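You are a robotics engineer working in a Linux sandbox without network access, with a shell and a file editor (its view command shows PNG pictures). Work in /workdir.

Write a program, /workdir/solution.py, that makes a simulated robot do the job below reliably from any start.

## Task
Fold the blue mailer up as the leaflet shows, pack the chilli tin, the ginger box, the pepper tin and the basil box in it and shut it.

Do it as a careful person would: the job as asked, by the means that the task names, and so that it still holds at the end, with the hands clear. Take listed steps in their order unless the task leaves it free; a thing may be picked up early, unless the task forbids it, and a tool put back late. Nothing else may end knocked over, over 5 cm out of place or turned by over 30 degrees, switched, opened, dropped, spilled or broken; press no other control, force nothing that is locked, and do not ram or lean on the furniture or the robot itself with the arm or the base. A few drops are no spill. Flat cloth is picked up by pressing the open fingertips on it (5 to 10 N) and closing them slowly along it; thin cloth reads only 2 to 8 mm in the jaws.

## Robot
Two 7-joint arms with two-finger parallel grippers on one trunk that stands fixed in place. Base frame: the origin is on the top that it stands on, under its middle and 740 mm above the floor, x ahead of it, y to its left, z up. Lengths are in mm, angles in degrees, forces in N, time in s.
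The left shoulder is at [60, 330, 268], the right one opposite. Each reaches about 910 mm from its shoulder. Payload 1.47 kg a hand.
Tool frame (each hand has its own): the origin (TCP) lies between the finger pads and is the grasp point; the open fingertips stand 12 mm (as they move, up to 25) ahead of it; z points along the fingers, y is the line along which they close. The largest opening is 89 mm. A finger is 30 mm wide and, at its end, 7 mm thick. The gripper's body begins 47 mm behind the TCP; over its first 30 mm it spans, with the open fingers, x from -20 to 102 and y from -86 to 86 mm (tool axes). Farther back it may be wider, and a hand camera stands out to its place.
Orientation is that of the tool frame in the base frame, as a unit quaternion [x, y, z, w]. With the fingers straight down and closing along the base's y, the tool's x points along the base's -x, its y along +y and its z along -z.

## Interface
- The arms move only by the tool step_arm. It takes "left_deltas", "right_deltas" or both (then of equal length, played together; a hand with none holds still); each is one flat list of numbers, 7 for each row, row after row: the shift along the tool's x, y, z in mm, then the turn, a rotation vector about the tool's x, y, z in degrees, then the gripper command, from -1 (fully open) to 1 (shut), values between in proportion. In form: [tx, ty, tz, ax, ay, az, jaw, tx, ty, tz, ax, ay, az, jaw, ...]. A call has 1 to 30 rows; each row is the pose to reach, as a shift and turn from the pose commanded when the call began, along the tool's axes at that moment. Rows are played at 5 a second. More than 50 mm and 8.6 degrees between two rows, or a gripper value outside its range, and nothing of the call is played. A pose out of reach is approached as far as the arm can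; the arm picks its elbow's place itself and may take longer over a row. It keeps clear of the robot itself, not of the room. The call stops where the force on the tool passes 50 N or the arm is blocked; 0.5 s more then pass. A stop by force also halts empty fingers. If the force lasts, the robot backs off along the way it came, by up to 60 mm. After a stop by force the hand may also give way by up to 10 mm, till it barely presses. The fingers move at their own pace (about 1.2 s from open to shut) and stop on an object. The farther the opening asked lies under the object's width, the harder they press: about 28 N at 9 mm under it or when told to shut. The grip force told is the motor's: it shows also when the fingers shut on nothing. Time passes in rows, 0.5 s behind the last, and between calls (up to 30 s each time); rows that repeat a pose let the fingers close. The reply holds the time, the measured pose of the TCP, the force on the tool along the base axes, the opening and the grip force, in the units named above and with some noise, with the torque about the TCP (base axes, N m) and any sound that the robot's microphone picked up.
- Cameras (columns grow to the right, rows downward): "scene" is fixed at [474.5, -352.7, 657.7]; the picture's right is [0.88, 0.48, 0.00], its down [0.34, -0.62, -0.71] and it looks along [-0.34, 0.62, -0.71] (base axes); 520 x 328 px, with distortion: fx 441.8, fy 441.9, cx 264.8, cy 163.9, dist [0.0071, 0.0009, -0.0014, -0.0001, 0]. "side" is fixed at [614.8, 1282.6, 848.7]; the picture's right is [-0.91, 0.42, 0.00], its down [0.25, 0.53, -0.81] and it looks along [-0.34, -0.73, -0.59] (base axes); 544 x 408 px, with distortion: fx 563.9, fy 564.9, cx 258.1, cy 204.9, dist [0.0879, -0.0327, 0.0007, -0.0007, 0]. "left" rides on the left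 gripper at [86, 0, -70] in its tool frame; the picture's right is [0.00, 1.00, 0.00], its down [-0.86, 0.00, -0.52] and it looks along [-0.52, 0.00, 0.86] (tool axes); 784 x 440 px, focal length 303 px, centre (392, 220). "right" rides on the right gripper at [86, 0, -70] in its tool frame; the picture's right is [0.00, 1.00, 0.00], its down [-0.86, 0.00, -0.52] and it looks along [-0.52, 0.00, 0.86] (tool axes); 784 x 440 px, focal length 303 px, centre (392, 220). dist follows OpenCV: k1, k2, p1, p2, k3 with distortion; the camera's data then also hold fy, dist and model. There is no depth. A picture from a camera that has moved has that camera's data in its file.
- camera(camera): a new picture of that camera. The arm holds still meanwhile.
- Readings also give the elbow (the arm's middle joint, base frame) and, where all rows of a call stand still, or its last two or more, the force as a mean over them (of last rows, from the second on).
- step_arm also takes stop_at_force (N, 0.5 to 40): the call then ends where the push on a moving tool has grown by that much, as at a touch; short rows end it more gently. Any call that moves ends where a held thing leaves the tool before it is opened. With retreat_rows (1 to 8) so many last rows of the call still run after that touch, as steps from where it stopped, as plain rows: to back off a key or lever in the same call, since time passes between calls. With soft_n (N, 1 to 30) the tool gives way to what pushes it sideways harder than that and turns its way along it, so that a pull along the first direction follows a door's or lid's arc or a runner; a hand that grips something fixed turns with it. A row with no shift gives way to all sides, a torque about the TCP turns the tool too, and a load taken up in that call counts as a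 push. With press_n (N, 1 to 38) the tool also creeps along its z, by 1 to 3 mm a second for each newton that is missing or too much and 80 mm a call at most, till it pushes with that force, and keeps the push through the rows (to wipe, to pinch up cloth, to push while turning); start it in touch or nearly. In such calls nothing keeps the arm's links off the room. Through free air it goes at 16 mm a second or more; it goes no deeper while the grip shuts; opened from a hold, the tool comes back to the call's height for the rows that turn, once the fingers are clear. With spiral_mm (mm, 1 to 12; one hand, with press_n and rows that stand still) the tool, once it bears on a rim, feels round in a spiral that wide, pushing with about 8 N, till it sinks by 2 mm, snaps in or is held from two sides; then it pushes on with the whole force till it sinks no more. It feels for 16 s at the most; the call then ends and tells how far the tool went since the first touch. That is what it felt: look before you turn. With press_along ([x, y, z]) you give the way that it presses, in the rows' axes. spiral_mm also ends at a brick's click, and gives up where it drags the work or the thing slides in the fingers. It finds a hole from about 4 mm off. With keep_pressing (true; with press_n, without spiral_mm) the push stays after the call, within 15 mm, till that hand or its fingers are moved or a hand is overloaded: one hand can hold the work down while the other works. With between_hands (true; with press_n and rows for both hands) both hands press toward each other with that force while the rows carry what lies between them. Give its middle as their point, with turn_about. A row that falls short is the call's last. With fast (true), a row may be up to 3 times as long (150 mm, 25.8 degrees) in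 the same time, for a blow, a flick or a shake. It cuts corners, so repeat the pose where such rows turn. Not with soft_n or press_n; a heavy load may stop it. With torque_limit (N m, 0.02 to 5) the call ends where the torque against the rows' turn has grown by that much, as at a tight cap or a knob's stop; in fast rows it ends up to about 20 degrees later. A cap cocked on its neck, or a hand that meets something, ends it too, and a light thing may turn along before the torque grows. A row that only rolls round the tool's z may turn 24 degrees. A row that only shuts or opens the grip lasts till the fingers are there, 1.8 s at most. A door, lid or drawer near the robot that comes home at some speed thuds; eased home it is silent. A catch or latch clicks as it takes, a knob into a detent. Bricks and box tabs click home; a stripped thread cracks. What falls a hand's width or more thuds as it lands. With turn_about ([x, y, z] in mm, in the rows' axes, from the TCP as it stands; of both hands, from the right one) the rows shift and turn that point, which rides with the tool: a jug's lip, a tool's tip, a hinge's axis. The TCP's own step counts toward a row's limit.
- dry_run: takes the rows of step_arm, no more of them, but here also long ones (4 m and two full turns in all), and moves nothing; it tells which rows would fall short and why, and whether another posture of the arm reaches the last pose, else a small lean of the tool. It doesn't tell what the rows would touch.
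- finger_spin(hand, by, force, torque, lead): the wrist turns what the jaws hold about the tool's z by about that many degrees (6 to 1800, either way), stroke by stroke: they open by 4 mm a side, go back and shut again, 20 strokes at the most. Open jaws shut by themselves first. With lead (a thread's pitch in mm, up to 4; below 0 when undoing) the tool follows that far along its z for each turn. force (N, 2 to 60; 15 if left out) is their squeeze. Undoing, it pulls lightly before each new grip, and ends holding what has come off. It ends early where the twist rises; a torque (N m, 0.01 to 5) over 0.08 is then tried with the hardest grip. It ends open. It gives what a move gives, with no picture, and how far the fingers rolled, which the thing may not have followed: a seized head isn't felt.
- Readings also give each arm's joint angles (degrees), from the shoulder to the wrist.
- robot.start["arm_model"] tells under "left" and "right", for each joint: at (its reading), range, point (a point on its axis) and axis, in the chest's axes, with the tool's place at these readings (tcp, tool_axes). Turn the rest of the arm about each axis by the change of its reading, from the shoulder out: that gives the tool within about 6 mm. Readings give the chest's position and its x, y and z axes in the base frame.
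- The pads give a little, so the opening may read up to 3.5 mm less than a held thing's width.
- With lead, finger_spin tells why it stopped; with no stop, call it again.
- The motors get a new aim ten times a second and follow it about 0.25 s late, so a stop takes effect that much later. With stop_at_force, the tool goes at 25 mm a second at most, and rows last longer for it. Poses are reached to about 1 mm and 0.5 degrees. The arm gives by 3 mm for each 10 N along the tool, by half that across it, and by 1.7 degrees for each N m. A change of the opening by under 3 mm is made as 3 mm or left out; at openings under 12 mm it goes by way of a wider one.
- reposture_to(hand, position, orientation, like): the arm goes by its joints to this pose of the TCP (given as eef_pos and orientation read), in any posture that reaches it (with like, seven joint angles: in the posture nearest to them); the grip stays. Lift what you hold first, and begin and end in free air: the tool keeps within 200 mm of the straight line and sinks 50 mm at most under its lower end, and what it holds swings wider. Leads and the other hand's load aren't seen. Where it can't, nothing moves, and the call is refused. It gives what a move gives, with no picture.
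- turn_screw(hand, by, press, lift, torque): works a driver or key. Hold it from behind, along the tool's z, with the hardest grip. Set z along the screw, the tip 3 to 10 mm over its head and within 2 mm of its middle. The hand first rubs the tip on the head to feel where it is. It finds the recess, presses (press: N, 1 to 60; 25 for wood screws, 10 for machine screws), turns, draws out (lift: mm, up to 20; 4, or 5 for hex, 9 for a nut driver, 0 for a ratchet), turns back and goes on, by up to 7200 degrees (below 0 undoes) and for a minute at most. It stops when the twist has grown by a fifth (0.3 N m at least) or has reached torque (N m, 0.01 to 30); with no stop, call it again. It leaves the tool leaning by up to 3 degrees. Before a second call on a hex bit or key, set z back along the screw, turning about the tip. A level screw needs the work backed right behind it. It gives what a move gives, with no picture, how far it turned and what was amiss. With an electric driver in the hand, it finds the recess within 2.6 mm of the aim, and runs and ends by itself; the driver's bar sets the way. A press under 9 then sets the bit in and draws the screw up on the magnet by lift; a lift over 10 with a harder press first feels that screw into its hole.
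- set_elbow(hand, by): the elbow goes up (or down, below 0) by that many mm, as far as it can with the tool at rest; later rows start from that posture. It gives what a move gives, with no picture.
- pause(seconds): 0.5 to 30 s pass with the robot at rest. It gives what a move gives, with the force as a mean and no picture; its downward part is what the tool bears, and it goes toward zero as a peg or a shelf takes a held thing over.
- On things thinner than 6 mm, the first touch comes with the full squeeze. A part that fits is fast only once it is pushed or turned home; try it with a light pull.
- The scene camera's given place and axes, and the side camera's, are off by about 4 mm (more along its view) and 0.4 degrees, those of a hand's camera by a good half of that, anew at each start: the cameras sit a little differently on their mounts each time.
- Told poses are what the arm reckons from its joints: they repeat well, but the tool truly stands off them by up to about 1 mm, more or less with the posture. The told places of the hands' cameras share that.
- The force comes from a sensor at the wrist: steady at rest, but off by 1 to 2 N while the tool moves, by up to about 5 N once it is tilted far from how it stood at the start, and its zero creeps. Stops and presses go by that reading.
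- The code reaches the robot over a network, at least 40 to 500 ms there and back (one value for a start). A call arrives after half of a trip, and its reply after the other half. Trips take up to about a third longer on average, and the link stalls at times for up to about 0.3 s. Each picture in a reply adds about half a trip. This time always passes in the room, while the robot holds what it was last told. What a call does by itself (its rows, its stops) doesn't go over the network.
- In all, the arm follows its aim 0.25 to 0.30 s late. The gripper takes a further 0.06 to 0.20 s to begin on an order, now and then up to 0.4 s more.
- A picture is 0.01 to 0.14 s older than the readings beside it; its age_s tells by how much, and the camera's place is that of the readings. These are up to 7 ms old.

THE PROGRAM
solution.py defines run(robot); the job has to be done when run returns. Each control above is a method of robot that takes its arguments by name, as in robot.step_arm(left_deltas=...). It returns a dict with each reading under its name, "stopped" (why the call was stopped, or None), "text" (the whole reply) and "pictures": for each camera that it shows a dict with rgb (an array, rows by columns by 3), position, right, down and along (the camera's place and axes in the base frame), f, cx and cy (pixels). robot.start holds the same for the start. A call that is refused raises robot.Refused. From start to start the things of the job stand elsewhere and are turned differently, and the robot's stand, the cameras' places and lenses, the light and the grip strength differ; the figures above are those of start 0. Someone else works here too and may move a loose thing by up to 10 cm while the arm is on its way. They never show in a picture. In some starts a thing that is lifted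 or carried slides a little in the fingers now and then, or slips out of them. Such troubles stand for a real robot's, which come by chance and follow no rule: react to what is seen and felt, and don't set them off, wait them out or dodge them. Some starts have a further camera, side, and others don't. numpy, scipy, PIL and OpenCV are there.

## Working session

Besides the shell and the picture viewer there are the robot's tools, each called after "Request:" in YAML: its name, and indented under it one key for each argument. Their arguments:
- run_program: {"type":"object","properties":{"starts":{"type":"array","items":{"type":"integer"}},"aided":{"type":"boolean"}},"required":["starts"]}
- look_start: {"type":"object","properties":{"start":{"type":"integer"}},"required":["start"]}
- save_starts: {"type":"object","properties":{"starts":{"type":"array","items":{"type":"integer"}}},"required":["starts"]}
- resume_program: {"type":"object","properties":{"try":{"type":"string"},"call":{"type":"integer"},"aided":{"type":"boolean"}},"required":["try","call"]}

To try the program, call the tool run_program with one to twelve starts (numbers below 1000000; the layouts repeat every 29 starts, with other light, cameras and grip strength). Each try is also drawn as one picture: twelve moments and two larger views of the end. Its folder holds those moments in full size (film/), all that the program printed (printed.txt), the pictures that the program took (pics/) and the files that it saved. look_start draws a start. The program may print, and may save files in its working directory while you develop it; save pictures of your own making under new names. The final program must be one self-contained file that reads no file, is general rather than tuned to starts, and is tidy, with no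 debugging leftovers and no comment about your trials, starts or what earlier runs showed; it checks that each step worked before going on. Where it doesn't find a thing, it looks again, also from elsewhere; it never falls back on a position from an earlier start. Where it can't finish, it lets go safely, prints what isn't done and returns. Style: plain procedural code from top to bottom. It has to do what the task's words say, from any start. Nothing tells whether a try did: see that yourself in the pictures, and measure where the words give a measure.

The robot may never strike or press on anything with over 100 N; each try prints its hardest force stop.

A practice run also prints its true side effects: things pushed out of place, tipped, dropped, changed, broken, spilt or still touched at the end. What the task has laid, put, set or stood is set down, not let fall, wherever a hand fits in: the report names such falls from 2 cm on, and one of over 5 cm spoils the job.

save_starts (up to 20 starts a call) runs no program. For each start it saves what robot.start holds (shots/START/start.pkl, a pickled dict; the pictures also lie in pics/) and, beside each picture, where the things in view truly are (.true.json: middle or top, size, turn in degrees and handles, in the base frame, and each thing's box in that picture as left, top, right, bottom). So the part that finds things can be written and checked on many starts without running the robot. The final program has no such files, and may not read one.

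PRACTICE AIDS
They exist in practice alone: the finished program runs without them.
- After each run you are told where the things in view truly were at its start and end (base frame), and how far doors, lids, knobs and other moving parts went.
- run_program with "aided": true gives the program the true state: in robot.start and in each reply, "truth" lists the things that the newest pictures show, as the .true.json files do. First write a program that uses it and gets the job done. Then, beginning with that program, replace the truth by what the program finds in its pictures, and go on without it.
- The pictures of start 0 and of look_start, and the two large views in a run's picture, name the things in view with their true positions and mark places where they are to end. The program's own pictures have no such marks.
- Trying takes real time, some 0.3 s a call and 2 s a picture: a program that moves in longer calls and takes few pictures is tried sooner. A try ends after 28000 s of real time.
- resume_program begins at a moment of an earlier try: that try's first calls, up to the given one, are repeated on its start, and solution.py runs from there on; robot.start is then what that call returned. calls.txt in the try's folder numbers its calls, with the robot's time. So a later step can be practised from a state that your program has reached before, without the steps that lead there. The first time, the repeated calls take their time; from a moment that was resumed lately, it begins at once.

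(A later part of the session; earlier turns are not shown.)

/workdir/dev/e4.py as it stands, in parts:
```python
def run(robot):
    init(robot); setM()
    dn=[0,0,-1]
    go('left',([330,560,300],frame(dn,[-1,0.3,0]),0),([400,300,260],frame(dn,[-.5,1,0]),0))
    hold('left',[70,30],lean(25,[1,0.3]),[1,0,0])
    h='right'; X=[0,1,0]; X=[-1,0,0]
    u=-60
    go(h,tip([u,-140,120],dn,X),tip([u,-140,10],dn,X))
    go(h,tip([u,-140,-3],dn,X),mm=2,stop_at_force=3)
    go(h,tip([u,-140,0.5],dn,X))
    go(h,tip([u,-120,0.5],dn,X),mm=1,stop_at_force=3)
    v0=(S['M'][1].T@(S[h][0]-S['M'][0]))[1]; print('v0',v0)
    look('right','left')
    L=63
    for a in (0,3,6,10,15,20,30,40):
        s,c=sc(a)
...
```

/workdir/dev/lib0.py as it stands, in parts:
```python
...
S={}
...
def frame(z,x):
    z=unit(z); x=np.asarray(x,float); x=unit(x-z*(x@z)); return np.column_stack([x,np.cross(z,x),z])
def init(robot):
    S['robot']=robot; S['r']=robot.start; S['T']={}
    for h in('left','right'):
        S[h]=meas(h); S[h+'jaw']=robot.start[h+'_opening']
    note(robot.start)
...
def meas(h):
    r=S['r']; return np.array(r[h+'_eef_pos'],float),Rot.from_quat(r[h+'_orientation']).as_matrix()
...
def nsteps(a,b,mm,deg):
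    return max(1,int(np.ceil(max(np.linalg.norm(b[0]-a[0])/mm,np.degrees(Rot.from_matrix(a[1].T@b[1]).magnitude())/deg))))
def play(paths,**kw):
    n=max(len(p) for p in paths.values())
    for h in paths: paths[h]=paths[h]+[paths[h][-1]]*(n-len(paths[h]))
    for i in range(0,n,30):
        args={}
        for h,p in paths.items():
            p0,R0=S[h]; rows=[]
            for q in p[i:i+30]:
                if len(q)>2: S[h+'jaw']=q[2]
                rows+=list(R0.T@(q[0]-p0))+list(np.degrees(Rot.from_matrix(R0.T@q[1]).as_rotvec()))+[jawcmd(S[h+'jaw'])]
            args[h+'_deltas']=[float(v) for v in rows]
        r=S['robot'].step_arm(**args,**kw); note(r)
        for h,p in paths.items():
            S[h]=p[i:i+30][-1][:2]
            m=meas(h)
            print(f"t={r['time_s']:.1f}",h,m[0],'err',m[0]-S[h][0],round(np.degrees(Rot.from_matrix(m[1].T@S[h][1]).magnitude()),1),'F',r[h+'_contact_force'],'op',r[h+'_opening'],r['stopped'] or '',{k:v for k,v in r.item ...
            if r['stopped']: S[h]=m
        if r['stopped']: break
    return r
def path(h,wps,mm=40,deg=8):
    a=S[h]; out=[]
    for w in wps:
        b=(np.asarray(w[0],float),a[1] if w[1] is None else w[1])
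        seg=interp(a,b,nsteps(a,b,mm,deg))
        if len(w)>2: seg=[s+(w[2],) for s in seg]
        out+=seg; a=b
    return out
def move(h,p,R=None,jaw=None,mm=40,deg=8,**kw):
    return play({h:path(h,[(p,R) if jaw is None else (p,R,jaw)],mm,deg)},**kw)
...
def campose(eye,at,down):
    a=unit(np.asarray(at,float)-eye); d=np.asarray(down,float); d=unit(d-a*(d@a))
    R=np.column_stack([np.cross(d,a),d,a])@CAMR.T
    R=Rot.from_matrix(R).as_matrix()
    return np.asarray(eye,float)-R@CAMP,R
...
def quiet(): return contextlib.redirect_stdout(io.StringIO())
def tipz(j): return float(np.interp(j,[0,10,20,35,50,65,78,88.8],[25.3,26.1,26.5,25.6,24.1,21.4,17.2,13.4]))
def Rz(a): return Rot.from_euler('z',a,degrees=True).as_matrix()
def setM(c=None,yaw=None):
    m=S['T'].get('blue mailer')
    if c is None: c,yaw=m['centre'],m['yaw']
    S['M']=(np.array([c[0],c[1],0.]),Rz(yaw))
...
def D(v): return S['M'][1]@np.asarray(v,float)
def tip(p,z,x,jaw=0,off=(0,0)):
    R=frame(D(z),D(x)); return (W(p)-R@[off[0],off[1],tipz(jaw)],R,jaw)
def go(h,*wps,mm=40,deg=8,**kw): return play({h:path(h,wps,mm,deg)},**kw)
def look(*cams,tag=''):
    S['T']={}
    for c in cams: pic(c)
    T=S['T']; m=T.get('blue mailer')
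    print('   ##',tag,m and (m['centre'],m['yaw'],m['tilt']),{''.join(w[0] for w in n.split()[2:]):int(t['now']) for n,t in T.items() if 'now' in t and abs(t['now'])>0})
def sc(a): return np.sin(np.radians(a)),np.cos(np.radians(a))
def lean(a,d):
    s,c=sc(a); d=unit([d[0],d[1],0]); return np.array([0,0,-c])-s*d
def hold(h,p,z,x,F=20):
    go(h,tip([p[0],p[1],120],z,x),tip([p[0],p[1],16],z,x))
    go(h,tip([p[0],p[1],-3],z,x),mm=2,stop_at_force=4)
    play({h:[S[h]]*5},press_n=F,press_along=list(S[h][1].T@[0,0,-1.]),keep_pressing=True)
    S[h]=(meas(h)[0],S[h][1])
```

Request:
run_program:
  starts: [2]
  aided: true

```text
start 2: the program ran to its end; ended at 160 s after 93 calls; force stops 0; side effects: none; picture: runs/007_start2/film.png
truly, at the start (base frame, mm): blue mailer middle [296.0, 37.0, 2.0], turned 117.0 degrees; chilli tin middle [126.0, 580.0, 15.0], turned -92.0 degrees; blue mailer inside top [292.0, 35.0, 3.0], turned 117.0 degrees; ginger box middle [206.0, 577.0, 15.0], turned -92.0 degrees; pepper tin middle [286.0, 575.0, 15.0], turned -92.0 degrees; basil box middle [366.0, 572.0, 15.0], turned -92.0 degrees; blue checked towel middle [-26.0, 793.0, 16.0], its own corners [[108.0, 782.0, 1.0], [63.0, 856.0, 5.0], [-166.0, 781.0, 3.0], [-64.0, 656.0, 1.0]], 30% lying open; blue mailer left front ear middle [435.0, -35.0, 2.0], turned to -0.0 degrees (shut 90.0, open 0.0); blue mailer front wall middle [378.0, 79.0, 2.0], turned to 0.0 degrees (shut 90.0, open 0.0); blue mailer left outer wall middle [357.0, -84.0, 2.0], turned to 0.0 degrees (shut 90.0, open 0.0); green napkin middle [253.0, 786.0, 18.0], its own corners [[283.0, 770.0, 1.0], [293.0, 891.0, 10.0], [157.0, 781.0, 51.0], [183.0, 709.0, 1.0]], 30% lying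 open; blue mailer left wall top middle [373.0, -115.0, 2.0], turned to 0.0 degrees (shut 90.0, open 0.0); blue mailer left inner wall middle [388.0, -145.0, 2.0], turned to 0.0 degrees (shut 90.0, open 0.0); blue mailer right front ear middle [320.0, 192.0, 2.0], turned to -0.0 degrees (shut 90.0, open 0.0); white parts tray middle [246.0, 576.0, 6.0], turned -92.0 degrees; blue mailer left back ear middle [272.0, -118.0, 2.0], turned to 0.0 degrees (shut 90.0, open 0.0)
truly, at the end (base frame, mm): blue mailer middle [296.0, 37.0, 2.0], turned 117.0 degrees; chilli tin middle [126.0, 580.0, 15.0], turned -92.0 degrees; blue mailer inside top [292.0, 35.0, 3.0], turned 117.0 degrees; ginger box middle [206.0, 577.0, 15.0], turned -92.0 degrees; pepper tin middle [286.0, 575.0, 15.0], turned -92.0 degrees; basil box middle [366.0, 572.0, 15.0], turned -92.0 degrees; blue mailer left front ear middle [435.0, -35.0, 2.0], turned to -0.0 degrees (shut 90.0, open 0.0); blue mailer front wall middle [378.0, 79.0, 2.0], turned to 0.0 degrees (shut 90.0, open 0.0); blue mailer right outer wall middle [235.0, 157.0, 2.0], turned to 0.0 degrees (shut 90.0, open 0.0); blue mailer right back ear middle [156.0, 109.0, 2.0], turned to 0.0 degrees (shut 90.0, open 0.0); blue mailer back wall middle [213.0, -5.0, 2.0], turned to -0.0 degrees (shut 90.0, open 0.0); blue mailer right wall top middle [219.0, 188.0, 2.0], turned to 0.0 degrees (shut 90.0, open 0.0); blue mailer left outer wall middle [357.0, -84.0, 2.0], turned to 0.0 degrees (shut 90.0, open 0.0); blue mailer right inner wall middle [203.0, 219.0, 2.0], turned to 0.0 degrees (shut 90.0, open 0.0); blue mailer right front ear middle [320.0, 192.0, 2.0], turned to -0.0 degrees (shut 90.0, open 0.0); blue mailer left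 wall top middle [373.0, -115.0, 2.0], turned to 0.0 degrees (shut 90.0, open 0.0)
truly, parts that move: blue mailer left front ear turns from 90 (shut) to 0 (open) degrees: -0 at the start, -0 to -0 on the way, -0 at the end; blue mailer front wall turns from 90 (shut) to 0 (open) degrees: 0 at the start, 0 to 0 on the way, 0 at the end; blue mailer left outer wall turns from 90 (shut) to 0 (open) degrees: 0 at the start, 0 to 0 on the way, 0 at the end; blue mailer left wall top turns from 90 (shut) to 0 (open) degrees: 0 at the start, 0 to 0 on the way, 0 at the end; blue mailer left inner wall turns from 90 (shut) to 0 (open) degrees: 0 at the start, 0 to 0 on the way, 0 at the end; blue mailer right front ear turns from 90 (shut) to 0 (open) degrees: -0 at the start, -0 to -0 on the way, -0 at the end; blue mailer left back ear turns from 90 (shut) to 0 (open) degrees: 0 at the start, 0 to 0 on the way, 0 at the end; blue mailer right wall top turns from 90 (shut) to 0 (open) degrees: 0 at the start, 0 to 0 on the way, 0 at the end
2.6 right [430.2  38.6 107.1] err [ 4.3  2.8 59.8] 32.1 F [-0.2, 0.0, 0.3] op 0.0  
   ## 20 ([296.0, 37.0, 2.0], 117.0, 0) {}
t=64.0 right [424.8  38.9 110.7] err [ 3.1  5.2 59.7] 32.1 F [-0.1, 0.1, 0.1] op 0.0  
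   ## 30 ([296.0, 37.0, 2.0], 117.0, 0) {}
t=65.7 right [418.9  39.3 118.6] err [ 2.8  8.4 60.4] 32.1 F [0.0, -0.2, 0.4] op 0.0  
   ## 40 ([296.0, 37.0, 2.0], 117.0, 0) {}
   ##  ([296.0, 37.0, 2.0], 117.0, 0) {}
t=69.7 right [404.2  40.4 119.9] err [ 0.9 16.1 59.2] 32.1 F [-0.2, 0.1, 0.0] op 0.0  
   ## at 60 ([296.0, 37.0, 2.0], 117.0, 0) {}
t=71.4 right [441.   36.2 138. ] err [ -7.  -10.9  52.7] 32.6 F [-0.1, 0.0, 0.4] op 0.0  
t=72.7 right [441.4  35.9 138.3] err [ -6.6 -11.2  53. ] 32.6 F [-0.1, 0.0, 0.1] op 0.0  
   ## rel 60 ([296.0, 37.0, 2.0], 117.0, 0) {}
   ## rel+10 60 ([296.0, 37.0, 2.0], 117.0, 0) {}
t=85.4 right [441.8  35.   87.6] err [ -6.2 -12.1  52.3] 32.6 F [0.1, -0.1, 0.1] op 0.0  
t=92.0 right [371.9  42.7 119.2] err [-13.7  27.4  52.4] 32.6 F [0.0, -0.1, 0.0] op 0.0  
   ## at 90 ([296.0, 37.0, 2.0], 117.0, 0) {}
t=93.9 right [440.9  35.5 137.9] err [ -7.1 -11.6  52.6] 32.6 F [-0.2, -0.1, 0.0] op 0.0  
t=95.2 right [441.2  35.4 138. ] err [ -6.8 -11.7  52.7] 32.6 F [-0.2, -0.2, 0.0] op 0.0  
   ## rel 90 ([296.0, 37.0, 2.0], 117.0, 0) {}
   ## rel+10 90 ([296.0, 37.0, 2.0], 117.0, 0) {}
t=108.0 right [441.2  35.4  87.5] err [ -6.8 -11.7  52.2] 32.6 F [-0.4, 0.0, 0.2] op 0.0  
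t=116.5 right [357.8  44.4 118. ] err [-15.5  35.3  52.1] 32.6 F [-0.1, 0.0, 0.2] op 0.0  
   ## at 110 ([296.0, 37.0, 2.0], 117.0, 0) {}
t=118.6 right [441.   35.7 138. ] err [ -7.  -11.4  52.7] 32.6 F [0.2, -0.5, 0.5] op 0.0  
t=119.9 right [441.   35.7 138.2] err [ -7.  -11.4  52.9] 32.6 F [-0.1, -0.1, 0.0] op 0.0  
   ## rel 110 ([296.0, 37.0, 2.0], 117.0, 0) {}
   ## rel+10 110 ([296.0, 37.0, 2.0], 117.0, 0) {}
t=132.6 right [441.4  35.7  88.3] err [ -6.6 -11.4  53. ] 32.6 F [-0.1, -0.2, 0.3] op 0.0  
t=142.8 right [346.   45.2 111.7] err [-16.4  41.7  52.3] 32.6 F [-0.1, -0.3, 0.0] op 0.0  
   ## at 130 ([296.0, 37.0, 2.0], 117.0, 0) {}
t=145.2 right [441.4  35.9 138. ] err [ -6.6 -11.2  52.7] 32.7 F [-0.2, -0.2, -0.1] op 0.0  
t=146.5 right [441.   35.9 137.9] err [ -7.  -11.2  52.6] 32.6 F [0.0, 0.0, 0.2] op 0.0  
   ## rel 130 ([296.0, 37.0, 2.0], 117.0, 0) {}
   ## rel+10 130 ([296.0, 37.0, 2.0], 117.0, 0) {}
t=159.2 right [441.4  35.8  87.9] err [ -6.6 -11.3  52.6] 32.6 F [-0.3, -0.2, 0.3] op 0.0  
   ##  ([296.0, 37.0, 2.0], 117.0, 0) {}
```

```bash
cd /workdir; head -14 runs/007_start2/printed.txt | cut -c1-330
```

```text
t=3.8 left [400.1 299.2 259.9] err [ 0.1 -0.8 -0.1] 0.3 F [0.2, 0.2, 0.1] op 0.0  
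t=7.2 left [229.7  93.2 127.9] err [-0.4 -0.3 89. ] 0.3 F [0.2, -1.0, 0.5] op 0.0  
t=8.8 left [229.8  93.5 125. ] err [ -0.3   0.  105.1] 0.3 F [0.1, -1.1, 0.8] op 0.0  
t=9.7 left [229.9  93.4 125.2] err [ -0.2  -0.1 105.3] 0.3 F [0.1, -0.9, 0.8] op 0.0  
t=10.5 right [461.   38.7 257.3] err [ 13.   -8.4 222. ] 117.0 F [0.3, 0.3, -0.2] op 64.0 stopped in row 1 (left hand): the arm was blocked (arm near the robot's body); the commanded pose is now the measured one 
t=11.2 right [460.9  38.6 256.9] err [ 3.2 -2.2 59.3] 29.7 F [0.0, 0.2, 0.1] op 0.4 stopped in row 1 (left hand): the arm was blocked (arm near the robot's body); the commanded pose is now the measured one 
t=11.9 right [461.   38.6 257. ] err [ 13.   -8.5 231.2] 117.0 F [0.1, -0.2, 0.0] op 0.0 stopped in row 1 (left hand): the arm was blocked (arm near the robot's body); the commanded pose is now the measured one 
t=18.6 right [456.9  39.4 227.8] err [-0.1  0.9  0.4] 0.1 F [-0.1, -0.2, 0.0] op 0.0  
t=25.3 right [453.7  38.7 197.8] err [0.6 0.2 0.1] 0.1 F [-0.2, -0.2, 0.0] op 0.0  
t=32.0 right [449.3  38.7 167.9] err [ 0.2  0.3 -0.2] 0.3 F [-0.1, 0.1, 0.0] op 0.0  
t=38.7 right [445.6  38.6 138.3] err [ 0.4  0.3 -0.1] 0.2 F [-0.1, 0.0, -0.1] op 0.0  
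t=45.4 right [441.4  38.8 109.2] err [0.2 0.6 0.4] 0.2 F [0.1, 0.1, 0.2] op 0.0  
t=50.9 right [438.   37.9  89.2] err [ 0.7 -0.3 10. ] 5.6 F [0.1, -0.2, 0.1] op 0.0  
t=52.6 right [437.3  37.4  88. ] err [ 4.  -0.7 38.5] 20.6 F [-0.1, -0.2, 0.3] op 0.0  
```

View /workdir/runs/007_start2/film.png

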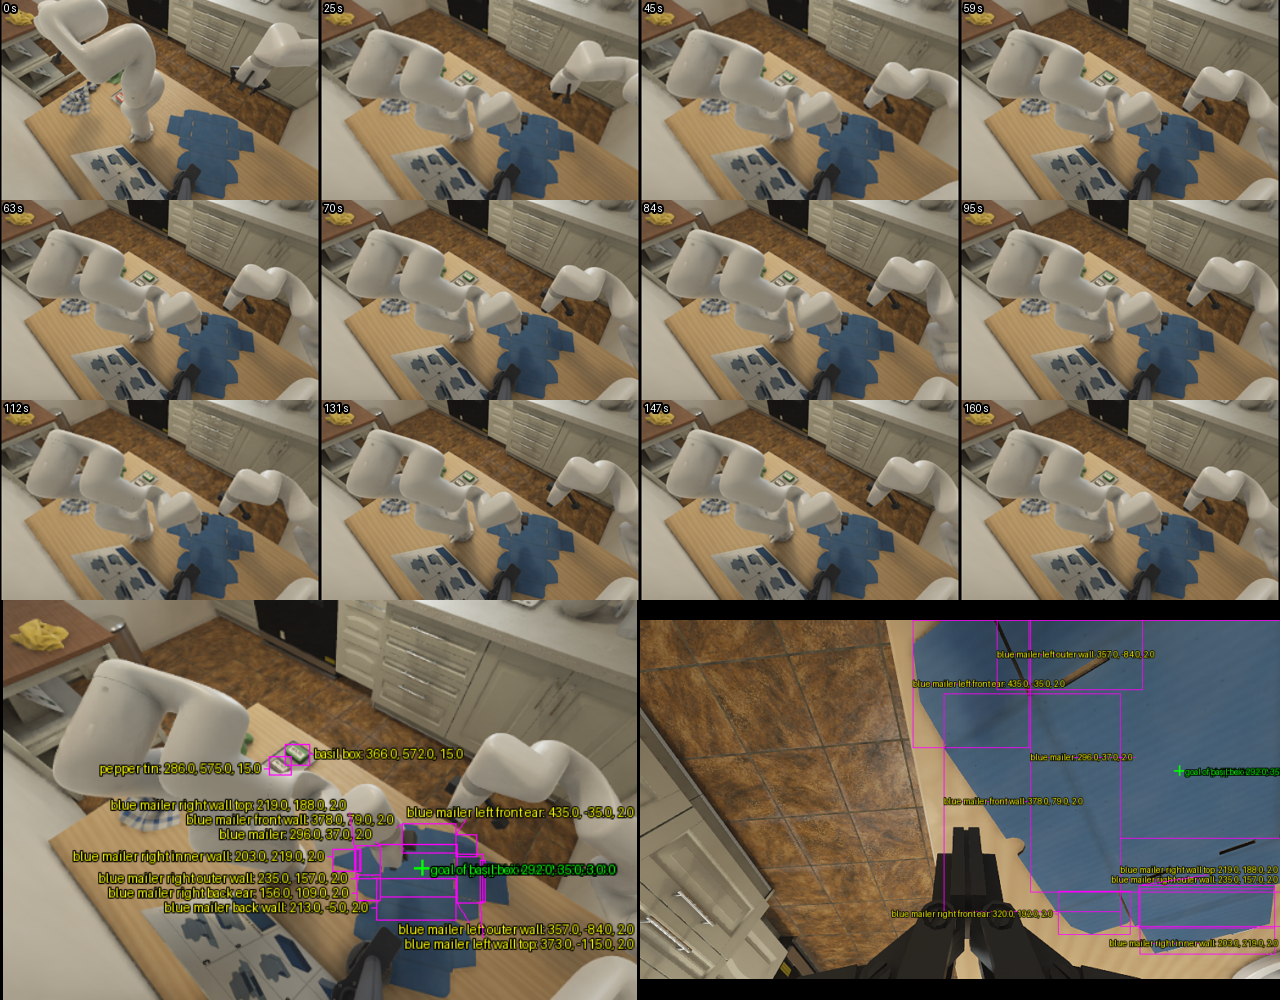

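```bash
cd /workdir; cat >> dev/lib0.py <<'E'
BASE={'left':np.array([60,330,0.]),'right':np.array([60,-330,0.])}
def wrap(a): return (a+180)%360-180
RD=frame([0,0,-1],[1,0,0])
def polar(h,pose):
    p,R=pose[0]-BASE[h],pose[1]
    az=np.degrees(np.arctan2(p[1],p[0]))
    ax=np.cross([0,0,-1.],R[:,2]); n=np.linalg.norm(ax)
    sw=ax/n*np.arctan2(n,-R[2,2]) if n>1e-9 else ax*0
    x=Rot.from_rotvec(-sw).apply(R[:,0])
    return np.r_[np.hypot(p[0],p[1]),az,p[2],sw[:2],wrap(np.degrees(np.arctan2(x[1],x[0]))-az)]
def unpolar(h,q):
    return BASE[h]+Rz(q[1])@[q[0],0,q[2]],Rot.from_rotvec([q[3],q[4],0]).as_matrix()@Rz(q[1]+q[5])@RD
def swing(h,w):
    a,b=polar(h,S[h]),polar(h,(np.asarray(w[0],float),w[1]))
    n=1
    while True:
        P=[unpolar(h,a+(b-a)*k/n) for k in range(n+1)]
        if max(nsteps(p,q,45,8.3) for p,q in zip(P,P[1:]))==1: break
        n+=1
    return play({h:[p+tuple(w[2:]) for p in P[1:]]})
E
sed -i "s/^    go('left',(\[330.*/    swing('left',tip([70,0,200],dn,[0,1,0]))/; s/hold('left',.*/hold('left',[70,0],dn,[0,1,0])/; s/    go(h,tip(\[u,-140,120\],dn,X),tip/    swing(h,tip([u,-140,150],dn,X)); go(h,tip/" dev/e4.py; cat dev/lib0.py dev/e4.py > solution.py; head -12 dev/e4.py
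```

```text
def run(robot):
    init(robot); setM()
    dn=[0,0,-1]
    swing('left',tip([70,0,200],dn,[0,1,0]))
    hold('left',[70,0],dn,[0,1,0])
    h='right'; X=[0,1,0]; X=[-1,0,0]
    u=-60
    swing(h,tip([u,-140,150],dn,X)); go(h,tip([u,-140,10],dn,X))
    go(h,tip([u,-140,-3],dn,X),mm=2,stop_at_force=3)
    go(h,tip([u,-140,0.5],dn,X))
    go(h,tip([u,-120,0.5],dn,X),mm=1,stop_at_force=3)
    v0=(S['M'][1].T@(S[h][0]-S['M'][0]))[1]; print('v0',v0)
```

Request:
run_program:
  starts: [2]
  aided: true

```text
start 2: the program ran to its end; ended at 137 s after 88 calls; force stops 0; side effects: parcel is still touched; picture: runs/008_start2/film.png
truly, at the start (base frame, mm): blue mailer middle [296.0, 37.0, 2.0], turned 117.0 degrees; chilli tin middle [126.0, 580.0, 15.0], turned -92.0 degrees; blue mailer inside top [292.0, 35.0, 3.0], turned 117.0 degrees; ginger box middle [206.0, 577.0, 15.0], turned -92.0 degrees; pepper tin middle [286.0, 575.0, 15.0], turned -92.0 degrees; basil box middle [366.0, 572.0, 15.0], turned -92.0 degrees; blue checked towel middle [-26.0, 793.0, 16.0], its own corners [[108.0, 782.0, 1.0], [63.0, 856.0, 5.0], [-166.0, 781.0, 3.0], [-64.0, 656.0, 1.0]], 30% lying open; blue mailer left front ear middle [435.0, -35.0, 2.0], turned to -0.0 degrees (shut 90.0, open 0.0); blue mailer front wall middle [378.0, 79.0, 2.0], turned to 0.0 degrees (shut 90.0, open 0.0); blue mailer left outer wall middle [357.0, -84.0, 2.0], turned to 0.0 degrees (shut 90.0, open 0.0); green napkin middle [253.0, 786.0, 18.0], its own corners [[283.0, 770.0, 1.0], [293.0, 891.0, 10.0], [157.0, 781.0, 51.0], [183.0, 709.0, 1.0]], 30% lying open; blue mailer left wall top middle [373.0, -115.0, 2.0], turned to 0.0 degrees (shut 90.0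, open 0.0); blue mailer left inner wall middle [388.0, -145.0, 2.0], turned to 0.0 degrees (shut 90.0, open 0.0); blue mailer right front ear middle [320.0, 192.0, 2.0], turned to -0.0 degrees (shut 90.0, open 0.0); white parts tray middle [246.0, 576.0, 6.0], turned -92.0 degrees; blue mailer left back ear middle [272.0, -118.0, 2.0], turned to 0.0 degrees (shut 90.0, open 0.0)
truly, at the end (base frame, mm): blue mailer middle [298.0, 35.0, 2.0], turned 117.0 degrees; chilli tin middle [126.0, 580.0, 15.0], turned -92.0 degrees; blue mailer inside top [294.0, 33.0, 3.0], turned 117.0 degrees; ginger box middle [206.0, 577.0, 15.0], turned -92.0 degrees; pepper tin middle [286.0, 575.0, 15.0], turned -92.0 degrees; basil box middle [366.0, 572.0, 15.0], turned -92.0 degrees; blue mailer right outer wall middle [237.0, 155.0, 2.0], turned to 0.0 degrees (shut 90.0, open 0.0); blue mailer front wall middle [380.0, 76.0, 2.0], turned to 0.0 degrees (shut 90.0, open 0.0); blue mailer left front ear middle [437.0, -38.0, 2.0], turned to -0.0 degrees (shut 90.0, open 0.0); blue mailer right wall top middle [221.0, 186.0, 2.0], turned to -0.0 degrees (shut 90.0, open 0.0); blue mailer right back ear middle [158.0, 107.0, 2.0], turned to 0.0 degrees (shut 90.0, open 0.0); blue mailer right front ear middle [322.0, 190.0, 2.0], turned to 0.0 degrees (shut 90.0, open 0.0); blue mailer back wall middle [214.0, -7.0, 2.0], turned to 0.0 degrees (shut 90.0, open 0.0); blue mailer right inner wall middle [206.0, 217.0, 2.0], turned to -0.0 degrees (shut 90.0, open 0.0); blue mailer left outer wall middle [358.0, -86.0, 2.0], turned to -0.0 degrees (shut 90.0, open 0.0); blue mailer left wall top middle [374.0, -117.0, 2.0], turned to -0.0 degrees (shut 90.0, open 0.0)
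truly, parts that move: blue mailer left front ear turns from 90 (shut) to 0 (open) degrees: -0 at the start, -0 to -0 on the way, -0 at the end; blue mailer front wall turns from 90 (shut) to 0 (open) degrees: 0 at the start, 0 to 0 on the way, 0 at the end; blue mailer left outer wall turns from 90 (shut) to 0 (open) degrees: 0 at the start, 0 to 0 on the way, -0 at the end; blue mailer left wall top turns from 90 (shut) to 0 (open) degrees: 0 at the start, 0 to 0 on the way, -0 at the end; blue mailer left inner wall turns from 90 (shut) to 0 (open) degrees: 0 at the start, 0 to 0 on the way, 0 at the end; blue mailer right front ear turns from 90 (shut) to 0 (open) degrees: -0 at the start, -0 to -0 on the way, 0 at the end; blue mailer left back ear turns from 90 (shut) to 0 (open) degrees: 0 at the start, 0 to 0 on the way, 0 at the end; blue mailer right wall top turns from 90 (shut) to 0 (open) degrees: 0 at the start, 0 to 0 on the way, -0 at the end
0.1, 0.0] op 0.0  
   ## 15 ([296.0, 36.0, 2.0], 117.0, 0) {}
t=38.9 right [433.3  39.6  46.1] err [ 0.9  0.5 -1.2] 0.1 F [0.0, -0.1, -0.1] op 0.0  
   ## 20 ([296.0, 36.0, 2.0], 117.0, 0) {}
t=40.3 right [428.8  37.5  49.6] err [ 0.6  0.5 -1.4] 0.1 F [0.2, -0.2, -0.1] op 0.0  
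   ## 30 ([296.0, 36.0, 2.0], 117.0, 0) {}
t=42.0 right [423.3  34.3  56.8] err [ 0.7  0.1 -1.4] 0.1 F [-0.2, -0.3, 0.0] op 0.0  
   ## 40 ([296.0, 36.0, 2.0], 117.0, 0) {}
   ##  ([296.0, 36.0, 2.0], 117.0, 0) {}
t=46.1 right [404.6  25.   59.2] err [ 1.3  0.7 -1.5] 0.1 F [0.2, -0.1, 0.1] op 0.0  
   ## at 60 ([296.0, 36.0, 2.0], 117.0, 0) {}
t=47.9 right [448.8  47.5  84.3] err [ 0.8  0.4 -1. ] 0.1 F [0.2, -0.2, 0.3] op 0.0  
t=49.2 right [448.8  47.7  84.3] err [ 0.8  0.6 -1. ] 0.1 F [0.0, -0.1, 0.2] op 0.0  
   ## rel 60 ([297.0, 36.0, 2.0], 117.0, 0) {}
   ## rel+10 60 ([297.0, 35.0, 2.0], 117.0, 0) {}
t=62.1 right [449.1  47.9  33.8] err [ 1.1  0.8 -1.5] 0.1 F [0.1, 0.0, -0.1] op 0.0  
t=68.8 right [387.   15.4  65.6] err [ 1.4  0.1 -1.2] 0.1 F [0.0, -0.1, 0.1] op 0.0  
   ## at 90 ([297.0, 35.0, 2.0], 117.0, 0) {}
t=70.8 right [448.4  47.2  83.8] err [ 0.4  0.1 -1.5] 0.1 F [-0.1, -0.3, 0.1] op 0.0  
t=72.1 right [449.2  47.7  84. ] err [ 1.2  0.6 -1.3] 0.1 F [-0.3, -0.1, 0.1] op 0.0  
   ## rel 90 ([297.0, 35.0, 2.0], 117.0, 0) {}
   ## rel+10 90 ([297.0, 35.0, 2.0], 117.0, 0) {}
t=84.8 right [449.2  47.1  34.2] err [ 1.2  0.  -1.1] 0.1 F [-0.2, 0.0, 0.1] op 0.0  
t=93.4 right [374.2   9.   64.6] err [ 0.9 -0.1 -1.3] 0.1 F [-0.1, 0.0, 0.1] op 0.0  
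   ## at 110 ([297.0, 35.0, 2.0], 117.0, 0) {}
t=95.6 right [449.1  47.2  84.4] err [ 1.1  0.1 -0.9] 0.1 F [-0.4, -0.3, 0.0] op 0.0  
t=96.9 right [448.9  47.   84.5] err [ 0.9 -0.1 -0.8] 0.1 F [0.0, -0.2, 0.1] op 0.0  
   ## rel 110 ([297.0, 35.0, 2.0], 117.0, 0) {}
   ## rel+10 110 ([297.0, 35.0, 2.0], 117.0, 0) {}
t=109.6 right [448.7  48.   34. ] err [ 0.7  0.9 -1.3] 0.1 F [0.1, -0.2, 0.0] op 0.0  
t=119.7 right [362.8   3.6  58.9] err [ 0.4  0.1 -0.5] 0.1 F [-0.2, -0.3, 0.0] op 0.0  
   ## at 130 ([297.0, 35.0, 2.0], 117.0, 0) {}
t=122.1 right [449.1  48.   84.3] err [ 1.1  0.9 -1. ] 0.1 F [-0.2, -0.3, -0.2] op 0.0  
t=123.4 right [448.8  48.   84.5] err [ 0.8  0.9 -0.8] 0.1 F [-0.4, -0.1, 0.3] op 0.0  
   ## rel 130 ([297.0, 35.0, 2.0], 117.0, 0) {}
   ## rel+10 130 ([297.0, 35.0, 2.0], 117.0, 0) {}
t=136.1 right [449.2  47.5  34.2] err [ 1.2  0.4 -1.1] 0.1 F [-0.1, 0.0, 0.1] op 0.0  
   ##  ([298.0, 35.0, 2.0], 117.0, 0) {}
```

```bash
cd /workdir; head -24 runs/008_start2/printed.txt | cut -c1-190
```

```text
t=6.7 left [386.2 262.6 233.2] err [ 0.2 -0.3  0.3] 0.3 F [0.3, 0.1, 0.5] op 0.0  
t=9.6 left [264.1  99.5 225.3] err [-0.1  0.1  0. ] 0.3 F [0.4, 0.1, 0.2] op 0.0  
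t=11.3 left [264.   99.9  40.9] err [-0.2  0.5 -0.4] 0.3 F [0.9, -0.1, 0.3] op 0.0  
t=13.8 left [263.8 100.1  27.3] err [-0.4  0.7  5. ] 0.2 F [0.6, 0.1, 0.5] op 0.0 stopped in row 9 (left hand): the force on the tool changed by as much as was asked; the commanded pose now 
t=15.5 left [264.1  99.9  27. ] err [ 0.3 -0.2 -0.3] 0.2 F [-4.8, 6.1, 18.3] op 0.0  
t=22.2 right [448.2  46.4 175.2] err [ 0.2 -0.7 -0.1] 0.2 F [0.1, -0.1, 0.3] op 0.0  
t=23.7 right [448.2  47.4  35.1] err [ 0.2  0.3 -0.2] 0.1 F [0.2, -0.1, 0.2] op 0.0  
t=26.0 right [448.3  47.5  24.4] err [0.3 0.4 2.1] 0.1 F [0.0, -0.3, 0.4] op 0.0 stopped in row 7 (right hand): the force on the tool changed by as much as was asked; the commanded pose now 
t=26.9 right [447.5  46.7  25.5] err [-0.5 -0.4 -0.3] 0.1 F [0.1, 0.0, -0.2] op 0.0  
t=30.5 right [436.7  41.2  26.9] err [6.5 3.2 1.1] 0.1 F [-1.0, -0.5, 3.0] op 0.0 stopped in row 15 (right hand): the force on the tool changed by as much as was asked; the commanded pose no
v0 -127.27137805220944
   ##  ([296.0, 36.0, 2.0], 117.0, 0) {}
t=32.0 right [436.7  41.2  26.7] err [1.  0.3 0.9] 0.1 F [-0.4, -0.5, 4.4] op 0.0  
   ## 0 ([296.0, 36.0, 2.0], 117.0, 0) {}
t=33.5 right [436.4  41.   27.8] err [ 0.7  0.2 -1.3] 0.1 F [0.2, 0.3, 0.1] op 0.0  
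   ## 3 ([296.0, 36.0, 2.0], 117.0, 0) {}
t=34.8 right [436.8  41.2  31.4] err [ 1.4  0.5 -1. ] 0.1 F [0.2, 0.0, -0.1] op 0.0  
   ## 6 ([296.0, 36.0, 2.0], 117.0, 0) {}
t=36.2 right [436.   40.6  35.6] err [ 1.1  0.2 -1.1] 0.1 F [0.1, -0.2, -0.2] op 0.0  
   ## 10 ([296.0, 36.0, 2.0], 117.0, 0) {}
t=37.6 right [434.5  40.9  41.2] err [ 0.7  1.  -0.9] 0.1 F [-0.2, -0.1, 0.0] op 0.0  
   ## 15 ([296.0, 36.0, 2.0], 117.0, 0) {}
t=38.9 right [433.3  39.6  46.1] err [ 0.9  0.5 -1.2] 0.1 F [0.0, -0.1, -0.1] op 0.0  
   ## 20 ([296.0, 36.0, 2.0], 117.0, 0) {}
```

```bash
cd /workdir; python3 - <<'E'
s=open('dev/lib0.py').read()
s=s.replace("r['stopped'] or '',","(r['stopped'] or '').split(';')[0].replace('stopped in ','').replace('the force on the tool changed by as much as was asked','force'),")
s+='''
def loc(h,jaw=None,off=(0,0)):
    p,R=meas(h); j=S['r'][h+'_opening'] if jaw is None else jaw
    return S['M'][1].T@(p+R@[off[0],off[1],tipz(j)]-S['M'][0])
def floc(h): return S['M'][1].T@np.array(S['r'][h+'_contact_force'])
def run(robot):
    import sys,traceback
    init(robot)
    with open('log.txt','w') as f, contextlib.redirect_stdout(f):
        try: main(robot)
        except Exception: traceback.print_exc(file=f)
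'''
open('dev/lib0.py','w').write(s)
E
cat > dev/e5.py <<'E'
def main(robot):
    setM()
    dn=[0,0,-1]
    with quiet():
        swing('left',([330,150,170],frame(dn,[0,1,0]),20))
        p,R=campose([330,60,150],[330,150,150],[0,0,1]); 
        swing('right',([330,-100,220],frame(dn,[1,0,0]),88))
    h='right'
    R0=frame([0,0,-1],[0,-1,0])
    def touch(R,jaw,z0):
        with quiet():
            move(h,[330,-280,z0+5],R,jaw)
            play({h:[(S[h][0],R,jaw)]*2})
            f0=S['r'][h+'_contact_force'][2]
            r=move(h,[330,-280,-20],R,jaw,mm=2,stop_at_force=3)
            z=r[h+'_eef_pos'][2]
            r=move(h,[330,-280,z-1.0],R,jaw,mm=1)
            move(h,[330,-280,z+15],R,jaw)
        f=r[h+'_contact_force'][2]-f0
        return z,r[h+'_eef_pos'][2],round(f,1),r[h+'_opening']
    with quiet(): swing(h,([330,-280,100],R0,0))
    for a in (0,10,20,30,45,55,65):
        R=Rot.from_euler('y',a,degrees=True).as_matrix()@R0
        s,c=sc(a)
        print('about x',a,touch(R,0,30),'sharp',round(25.3*c+7*s,1))
    with quiet():
        move(h,[330,-280,150],R0)
        swing('left',tip([70,0,200],dn,[0,1,0]))
        hold('left',[70,0],dn,[0,1,0])
    u=-60; X=[-1,0,0]; L=63
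    for mode,t in (('pad',5),('pad',15),('side',0)):
        print(mode,t)
        z=lean(t,[0,-1]); j=80 if mode=='pad' else 0
        if mode=='pad':
            x=X; off=(0,-j/2*np.sign(frame(z,x)[1,1]))
        else: x=[0,-1,0]; off=(-16,0)
        T=lambda v,zz: tip([u,v,zz],z,x,j,off)
        with quiet():
            swing(h,T(-133,60)); go(h,T(-133,8))
            go(h,T(-133,-5),mm=2,stop_at_force=3)
            z0=loc(h,j,off)[2]
            go(h,T(-133,z0+.5))
            go(h,T(-120,z0+.5),mm=1,stop_at_force=4)
        v0=loc(h,j,off)[1]; print('z0',z0,loc(h,j,off),floc(h))
        for a in (0,3,6,10,15,20,30):
            s,c=sc(a)
            with quiet(): go(h,T(v0+1.5+L*(1-c),z0+0.5+L*s*(1 if a<25 else .8)),mm=3)
            print(a,loc(h,j,off),floc(h),S['r'][h+'_opening'],end='')
            look('scene')
        look('right')
        with quiet(): go(h,T(-140,30))
        look('scene',tag='released')
E
cat dev/lib0.py dev/e5.py > solution.py
```

```text
(no output)
```

Request:
run_program:
  starts: [2]
  aided: true

```text
start 2: the program ran to its end; ended at 135 s after 109 calls; force stops 0; side effects: parcel is still touched; picture: runs/009_start2/film.png
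truly, at the start (base frame, mm): blue mailer middle [296.0, 37.0, 2.0], turned 117.0 degrees; chilli tin middle [126.0, 580.0, 15.0], turned -92.0 degrees; blue mailer inside top [292.0, 35.0, 3.0], turned 117.0 degrees; ginger box middle [206.0, 577.0, 15.0], turned -92.0 degrees; pepper tin middle [286.0, 575.0, 15.0], turned -92.0 degrees; basil box middle [366.0, 572.0, 15.0], turned -92.0 degrees; blue checked towel middle [-26.0, 793.0, 16.0], its own corners [[108.0, 782.0, 1.0], [63.0, 856.0, 5.0], [-166.0, 781.0, 3.0], [-64.0, 656.0, 1.0]], 30% lying open; blue mailer left front ear middle [435.0, -35.0, 2.0], turned to -0.0 degrees (shut 90.0, open 0.0); blue mailer front wall middle [378.0, 79.0, 2.0], turned to 0.0 degrees (shut 90.0, open 0.0); blue mailer left outer wall middle [357.0, -84.0, 2.0], turned to 0.0 degrees (shut 90.0, open 0.0); green napkin middle [253.0, 786.0, 18.0], its own corners [[283.0, 770.0, 1.0], [293.0, 891.0, 10.0], [157.0, 781.0, 51.0], [183.0, 709.0, 1.0]], 30% lying open; blue mailer left wall top middle [373.0, -115.0, 2.0], turned to 0.0 degrees (shut 90.0, open 0.0); blue mailer left inner wall middle [388.0, -145.0, 2.0], turned to 0.0 degrees (shut 90.0, open 0.0); blue mailer right front ear middle [320.0, 192.0, 2.0], turned to -0.0 degrees (shut 90.0, open 0.0); white parts tray middle [246.0, 576.0, 6.0], turned -92.0 degrees; blue mailer left back ear middle [272.0, -118.0, 2.0], turned to 0.0 degrees (shut 90.0, open 0.0)
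truly, at the end (base frame, mm): blue mailer middle [296.0, 34.0, 2.0], turned 116.0 degrees; chilli tin middle [126.0, 580.0, 15.0], turned -92.0 degrees; blue mailer inside top [292.0, 33.0, 3.0], turned 116.0 degrees; ginger box middle [206.0, 577.0, 15.0], turned -92.0 degrees; pepper tin middle [286.0, 575.0, 15.0], turned -92.0 degrees; basil box middle [366.0, 572.0, 15.0], turned -92.0 degrees; blue mailer right outer wall middle [237.0, 156.0, 2.0], turned to 0.0 degrees (shut 90.0, open 0.0); blue mailer front wall middle [379.0, 75.0, 2.0], turned to 1.1 degrees (shut 90.0, open 0.0); blue mailer right wall top middle [221.0, 187.0, 2.0], turned to -0.0 degrees (shut 90.0, open 0.0); blue mailer right back ear middle [157.0, 109.0, 2.0], turned to 0.0 degrees (shut 90.0, open 0.0); blue mailer right front ear middle [322.0, 189.0, 2.0], turned to 0.0 degrees (shut 90.0, open 0.0); blue mailer left front ear middle [434.0, -40.0, 2.0], turned to -0.0 degrees (shut 90.0, open 0.0); blue mailer back wall middle [212.0, -6.0, 2.0], turned to 0.0 degrees (shut 90.0, open 0.0); blue mailer right inner wall middle [206.0, 218.0, 2.0], turned to -0.0 degrees (shut 90.0, open 0.0); blue mailer left outer wall middle [355.0, -87.0, 2.0], turned to -0.0 degrees (shut 90.0, open 0.0); blue mailer right lid wing middle [78.0, 57.0, 2.0], turned to 0.0 degrees (shut 90.0, open 0.0)
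truly, parts that move: blue mailer left front ear turns from 90 (shut) to 0 (open) degrees: -0 at the start, -0 to -0 on the way, -0 at the end; blue mailer front wall turns from 90 (shut) to 0 (open) degrees: 0 at the start, 0 to 5.1 on the way, 1.1 at the end; blue mailer left outer wall turns from 90 (shut) to 0 (open) degrees: 0 at the start, 0 to 0 on the way, -0 at the end; blue mailer left wall top turns from 90 (shut) to 0 (open) degrees: 0 at the start, 0 to 0 on the way, -0 at the end; blue mailer left inner wall turns from 90 (shut) to 0 (open) degrees: 0 at the start, 0 to 0 on the way, 0 at the end; blue mailer right front ear turns from 90 (shut) to 0 (open) degrees: -0 at the start, -0 to -0 on the way, 0 at the end; blue mailer left back ear turns from 90 (shut) to 0 (open) degrees: 0 at the start, 0 to 0 on the way, 0 at the end; blue mailer right outer wall turns from 90 (shut) to 0 (open) degrees: 0 at the start, 0 to 0 on the way, 0 at the end
```

```bash
cd /workdir; cat $(ls -d runs/* | tail -1)/log.txt | cut -c1-190
```

```text
about x 0 (24.4, 24.4, 3.5, 0.0) sharp 25.3
about x 10 (24.8, 24.8, 3.2, 0.0) sharp 26.1
about x 20 (24.3, 24.2, 3.1, 0.0) sharp 26.2
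about x 30 (23.3, 23.3, 2.8, 0.0) sharp 25.4
about x 45 (21.0, 20.9, 4.2, 0.0) sharp 22.8
about x 55 (20.3, 20.2, 4.9, 0.0) sharp 20.2
about x 65 (30.3, 30.4, 5.1, 0.0) sharp 17.0
pad 5
z0 -0.2551339107780777 [ -61.1 -122.9    0.4] [-0.3 -0.8  0.2]
0 [ -59.2 -123.    -0.3] [-1.4 -2.2  0.7] 79.9   ##  ([296.0, 36.0, 2.0], 117.0, 0) {'fw': 0}
3 [ -59.1 -122.6    2.7] [-0.2 -2.8 -1.1] 79.9   ##  ([296.0, 36.0, 2.0], 117.0, 0) {'fw': 3}
6 [ -58.9 -121.2    6.3] [-0.1 -0.   0.2] 79.5   ##  ([296.0, 36.0, 2.0], 116.0, 0) {'fw': 0}
10 [ -59.5 -120.5   10.1] [ 0.2 -0.   0.1] 79.5   ##  ([296.0, 36.0, 2.0], 116.0, 0) {'fw': 0}
15 [ -58.5 -119.3   16.1] [ 0.  -0.1 -0.1] 79.5   ##  ([296.0, 36.0, 2.0], 116.0, 0) {'fw': 0}
20 [ -58.9 -117.5   21. ] [0.  0.2 0.1] 79.5   ##  ([296.0, 36.0, 2.0], 116.0, 0) {'fw': 0}
30 [ -58.9 -112.8   24.3] [-0.   0.4  0. ] 79.5   ##  ([296.0, 36.0, 2.0], 116.0, 0) {'fw': 0}
   ##  ([296.0, 36.0, 2.0], 116.0, 0) {'fw': 0}
   ## released ([296.0, 36.0, 2.0], 116.0, 0) {'fw': 0}
pad 15
z0 0.6987925916301023 [ -60. -122.    2.] [-0.5 -1.  -0.1]
0 [ -59.9 -121.6    0.9] [-0.7 -2.3  0.3] 79.9   ##  ([296.0, 35.0, 2.0], 116.0, 0) {'fw': 0}
3 [ -60.3 -121.1    3. ] [-0.  -2.9 -0.9] 80.3   ##  ([296.0, 35.0, 2.0], 116.0, 0) {'fw': 2}
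6 [ -60.2 -120.6    5.9] [-0.9 -3.7 -1.4] 80.3   ##  ([296.0, 35.0, 2.0], 116.0, 0) {'fw': 5}
10 [ -59.6 -118.9   10.9] [-0.1  0.   0.1] 79.5   ##  ([295.0, 35.0, 2.0], 116.0, 0) {'fw': 0}
15 [ -59.8 -117.9   16.7] [ 0.1  0.2 -0.1] 79.5   ##  ([295.0, 35.0, 2.0], 116.0, 0) {'fw': 0}
20 [ -59.6 -116.4   21.4] [ 0.1  0.2 -0.2] 79.5   ##  ([295.0, 35.0, 2.0], 116.0, 0) {'fw': 0}
30 [ -59.4 -111.9   25.1] [0.  0.  0.2] 79.5   ##  ([296.0, 35.0, 2.0], 116.0, 0) {'fw': 0}
   ##  ([296.0, 35.0, 2.0], 116.0, 0) {'fw': 0}
   ## released ([296.0, 35.0, 2.0], 116.0, 0) {'fw': 0}
side 0
z0 -0.5820004259544191 [ -60.6 -121.1   -0.3] [ 0.2 -0.5  0. ]
0 [ -60.6 -121.     0. ] [ 0.6 -2.1 -0.1] 0.0   ##  ([296.0, 35.0, 2.0], 116.0, 0) {'fw': 0}
3 [ -61.2 -120.6    2.5] [ 0.7 -2.4 -1. ] 0.0   ##  ([296.0, 34.0, 2.0], 116.0, 0) {'fw': 2}
6 [ -60.1 -119.9    5.8] [0.3 0.1 0.1] 0.0   ##  ([295.0, 34.0, 2.0], 116.0, 0) {'fw': 1}
10 [ -60.7 -119.7   10.6] [0.  0.1 0.2] 0.0   ##  ([296.0, 34.0, 2.0], 116.0, 0) {'fw': 1}
15 [ -60.4 -118.2   16.5] [-0.1  0.  -0.1] 0.0   ##  ([296.0, 34.0, 2.0], 116.0, 0) {'fw': 1}
20 [ -61.  -116.1   21.1] [-0.   0.1 -0.1] 0.0   ##  ([296.0, 34.0, 2.0], 116.0, 0) {'fw': 1}
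30 [ -60.8 -111.8   25.1] [-0.1  0.3  0. ] 0.0   ##  ([296.0, 34.0, 2.0], 116.0, 0) {'fw': 1}
   ##  ([296.0, 34.0, 2.0], 116.0, 0) {'fw': 1}
   ## released ([296.0, 34.0, 2.0], 116.0, 0) {'fw': 1}
```

```bash
cd /workdir; cat > dev/e6.py <<'E'
def main(robot):
    setM()
    dn=[0,0,-1]
    h='right'
    with quiet():
        swing(h,([330,-200,200],frame(dn,[0,-1,0])))
        swing('left',tip([50,0,200],dn,[0,1,0]))
        hold('left',[50,20],dn,[0,1,0],30)
    u=-30; X=[-1,0,0]; L=63
    t=12
    z=lean(t,[0,-1]); j=80
    x=X; off=(0,-j/2*np.sign(frame(z,x)[1,1]))
    T=lambda v,zz: tip([u,v,zz],z,x,j,off)
    def rep(tag,cam='scene'):
        print(tag,loc(h,j,off),floc(h),S['r'][h+'_opening'],'L',floc('left'),end=''); look(cam)
    swing(h,T(-133,60)); go(h,T(-133,8))
    go(h,T(-133,-5),mm=2,stop_at_force=3)
    z0=loc(h,j,off)[2]
    go(h,T(-133,z0+.5))
    go(h,T(-120,z0+.3),mm=1,stop_at_force=4)
    v0=loc(h,j,off)[1]; rep('touch')
    pa=list(S[h][1].T@D([0,1,0]))
    for zz in (0,4,8,12,16,20):
        v=loc(h,j,off)[1]; S[h]=T(v,(S['M'][1].T@(S[h][0]-T(v,0)[0]))[2])[:2]
        play({h:path(h,[T(v,z0+.3+zz)],mm=1)+[T(v,z0+.3+zz)]*2},press_n=9,press_along=pa)
        rep(zz)
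    S[h]=(meas(h)[0],S[h][1])
    look('right')
    for a in (45,60,75,90,110,130,150):
        with quiet():
          for b in range(35,a+1,5):
            s,c=sc(b); r=45
            go(h,T(-61.5-r*c-1.5*s,1.5+r*s-1.5*c),mm=10)
          play({h:[S[h]]*3})
        rep(f'at {a}')
        with quiet():
            go(h,T(-135,45),mm=15)
            play({h:[S[h]]*3})
        rep(f'rel {a}')
        robot.pause(seconds=10)
        look('scene',tag=f'rel+10 {a}')
        with quiet(): go(h,T(-135,3),T(-110,3),mm=15)
    look('right','left','side')
E
cat dev/lib0.py dev/e6.py > solution.py
```

```text
(no output)
```

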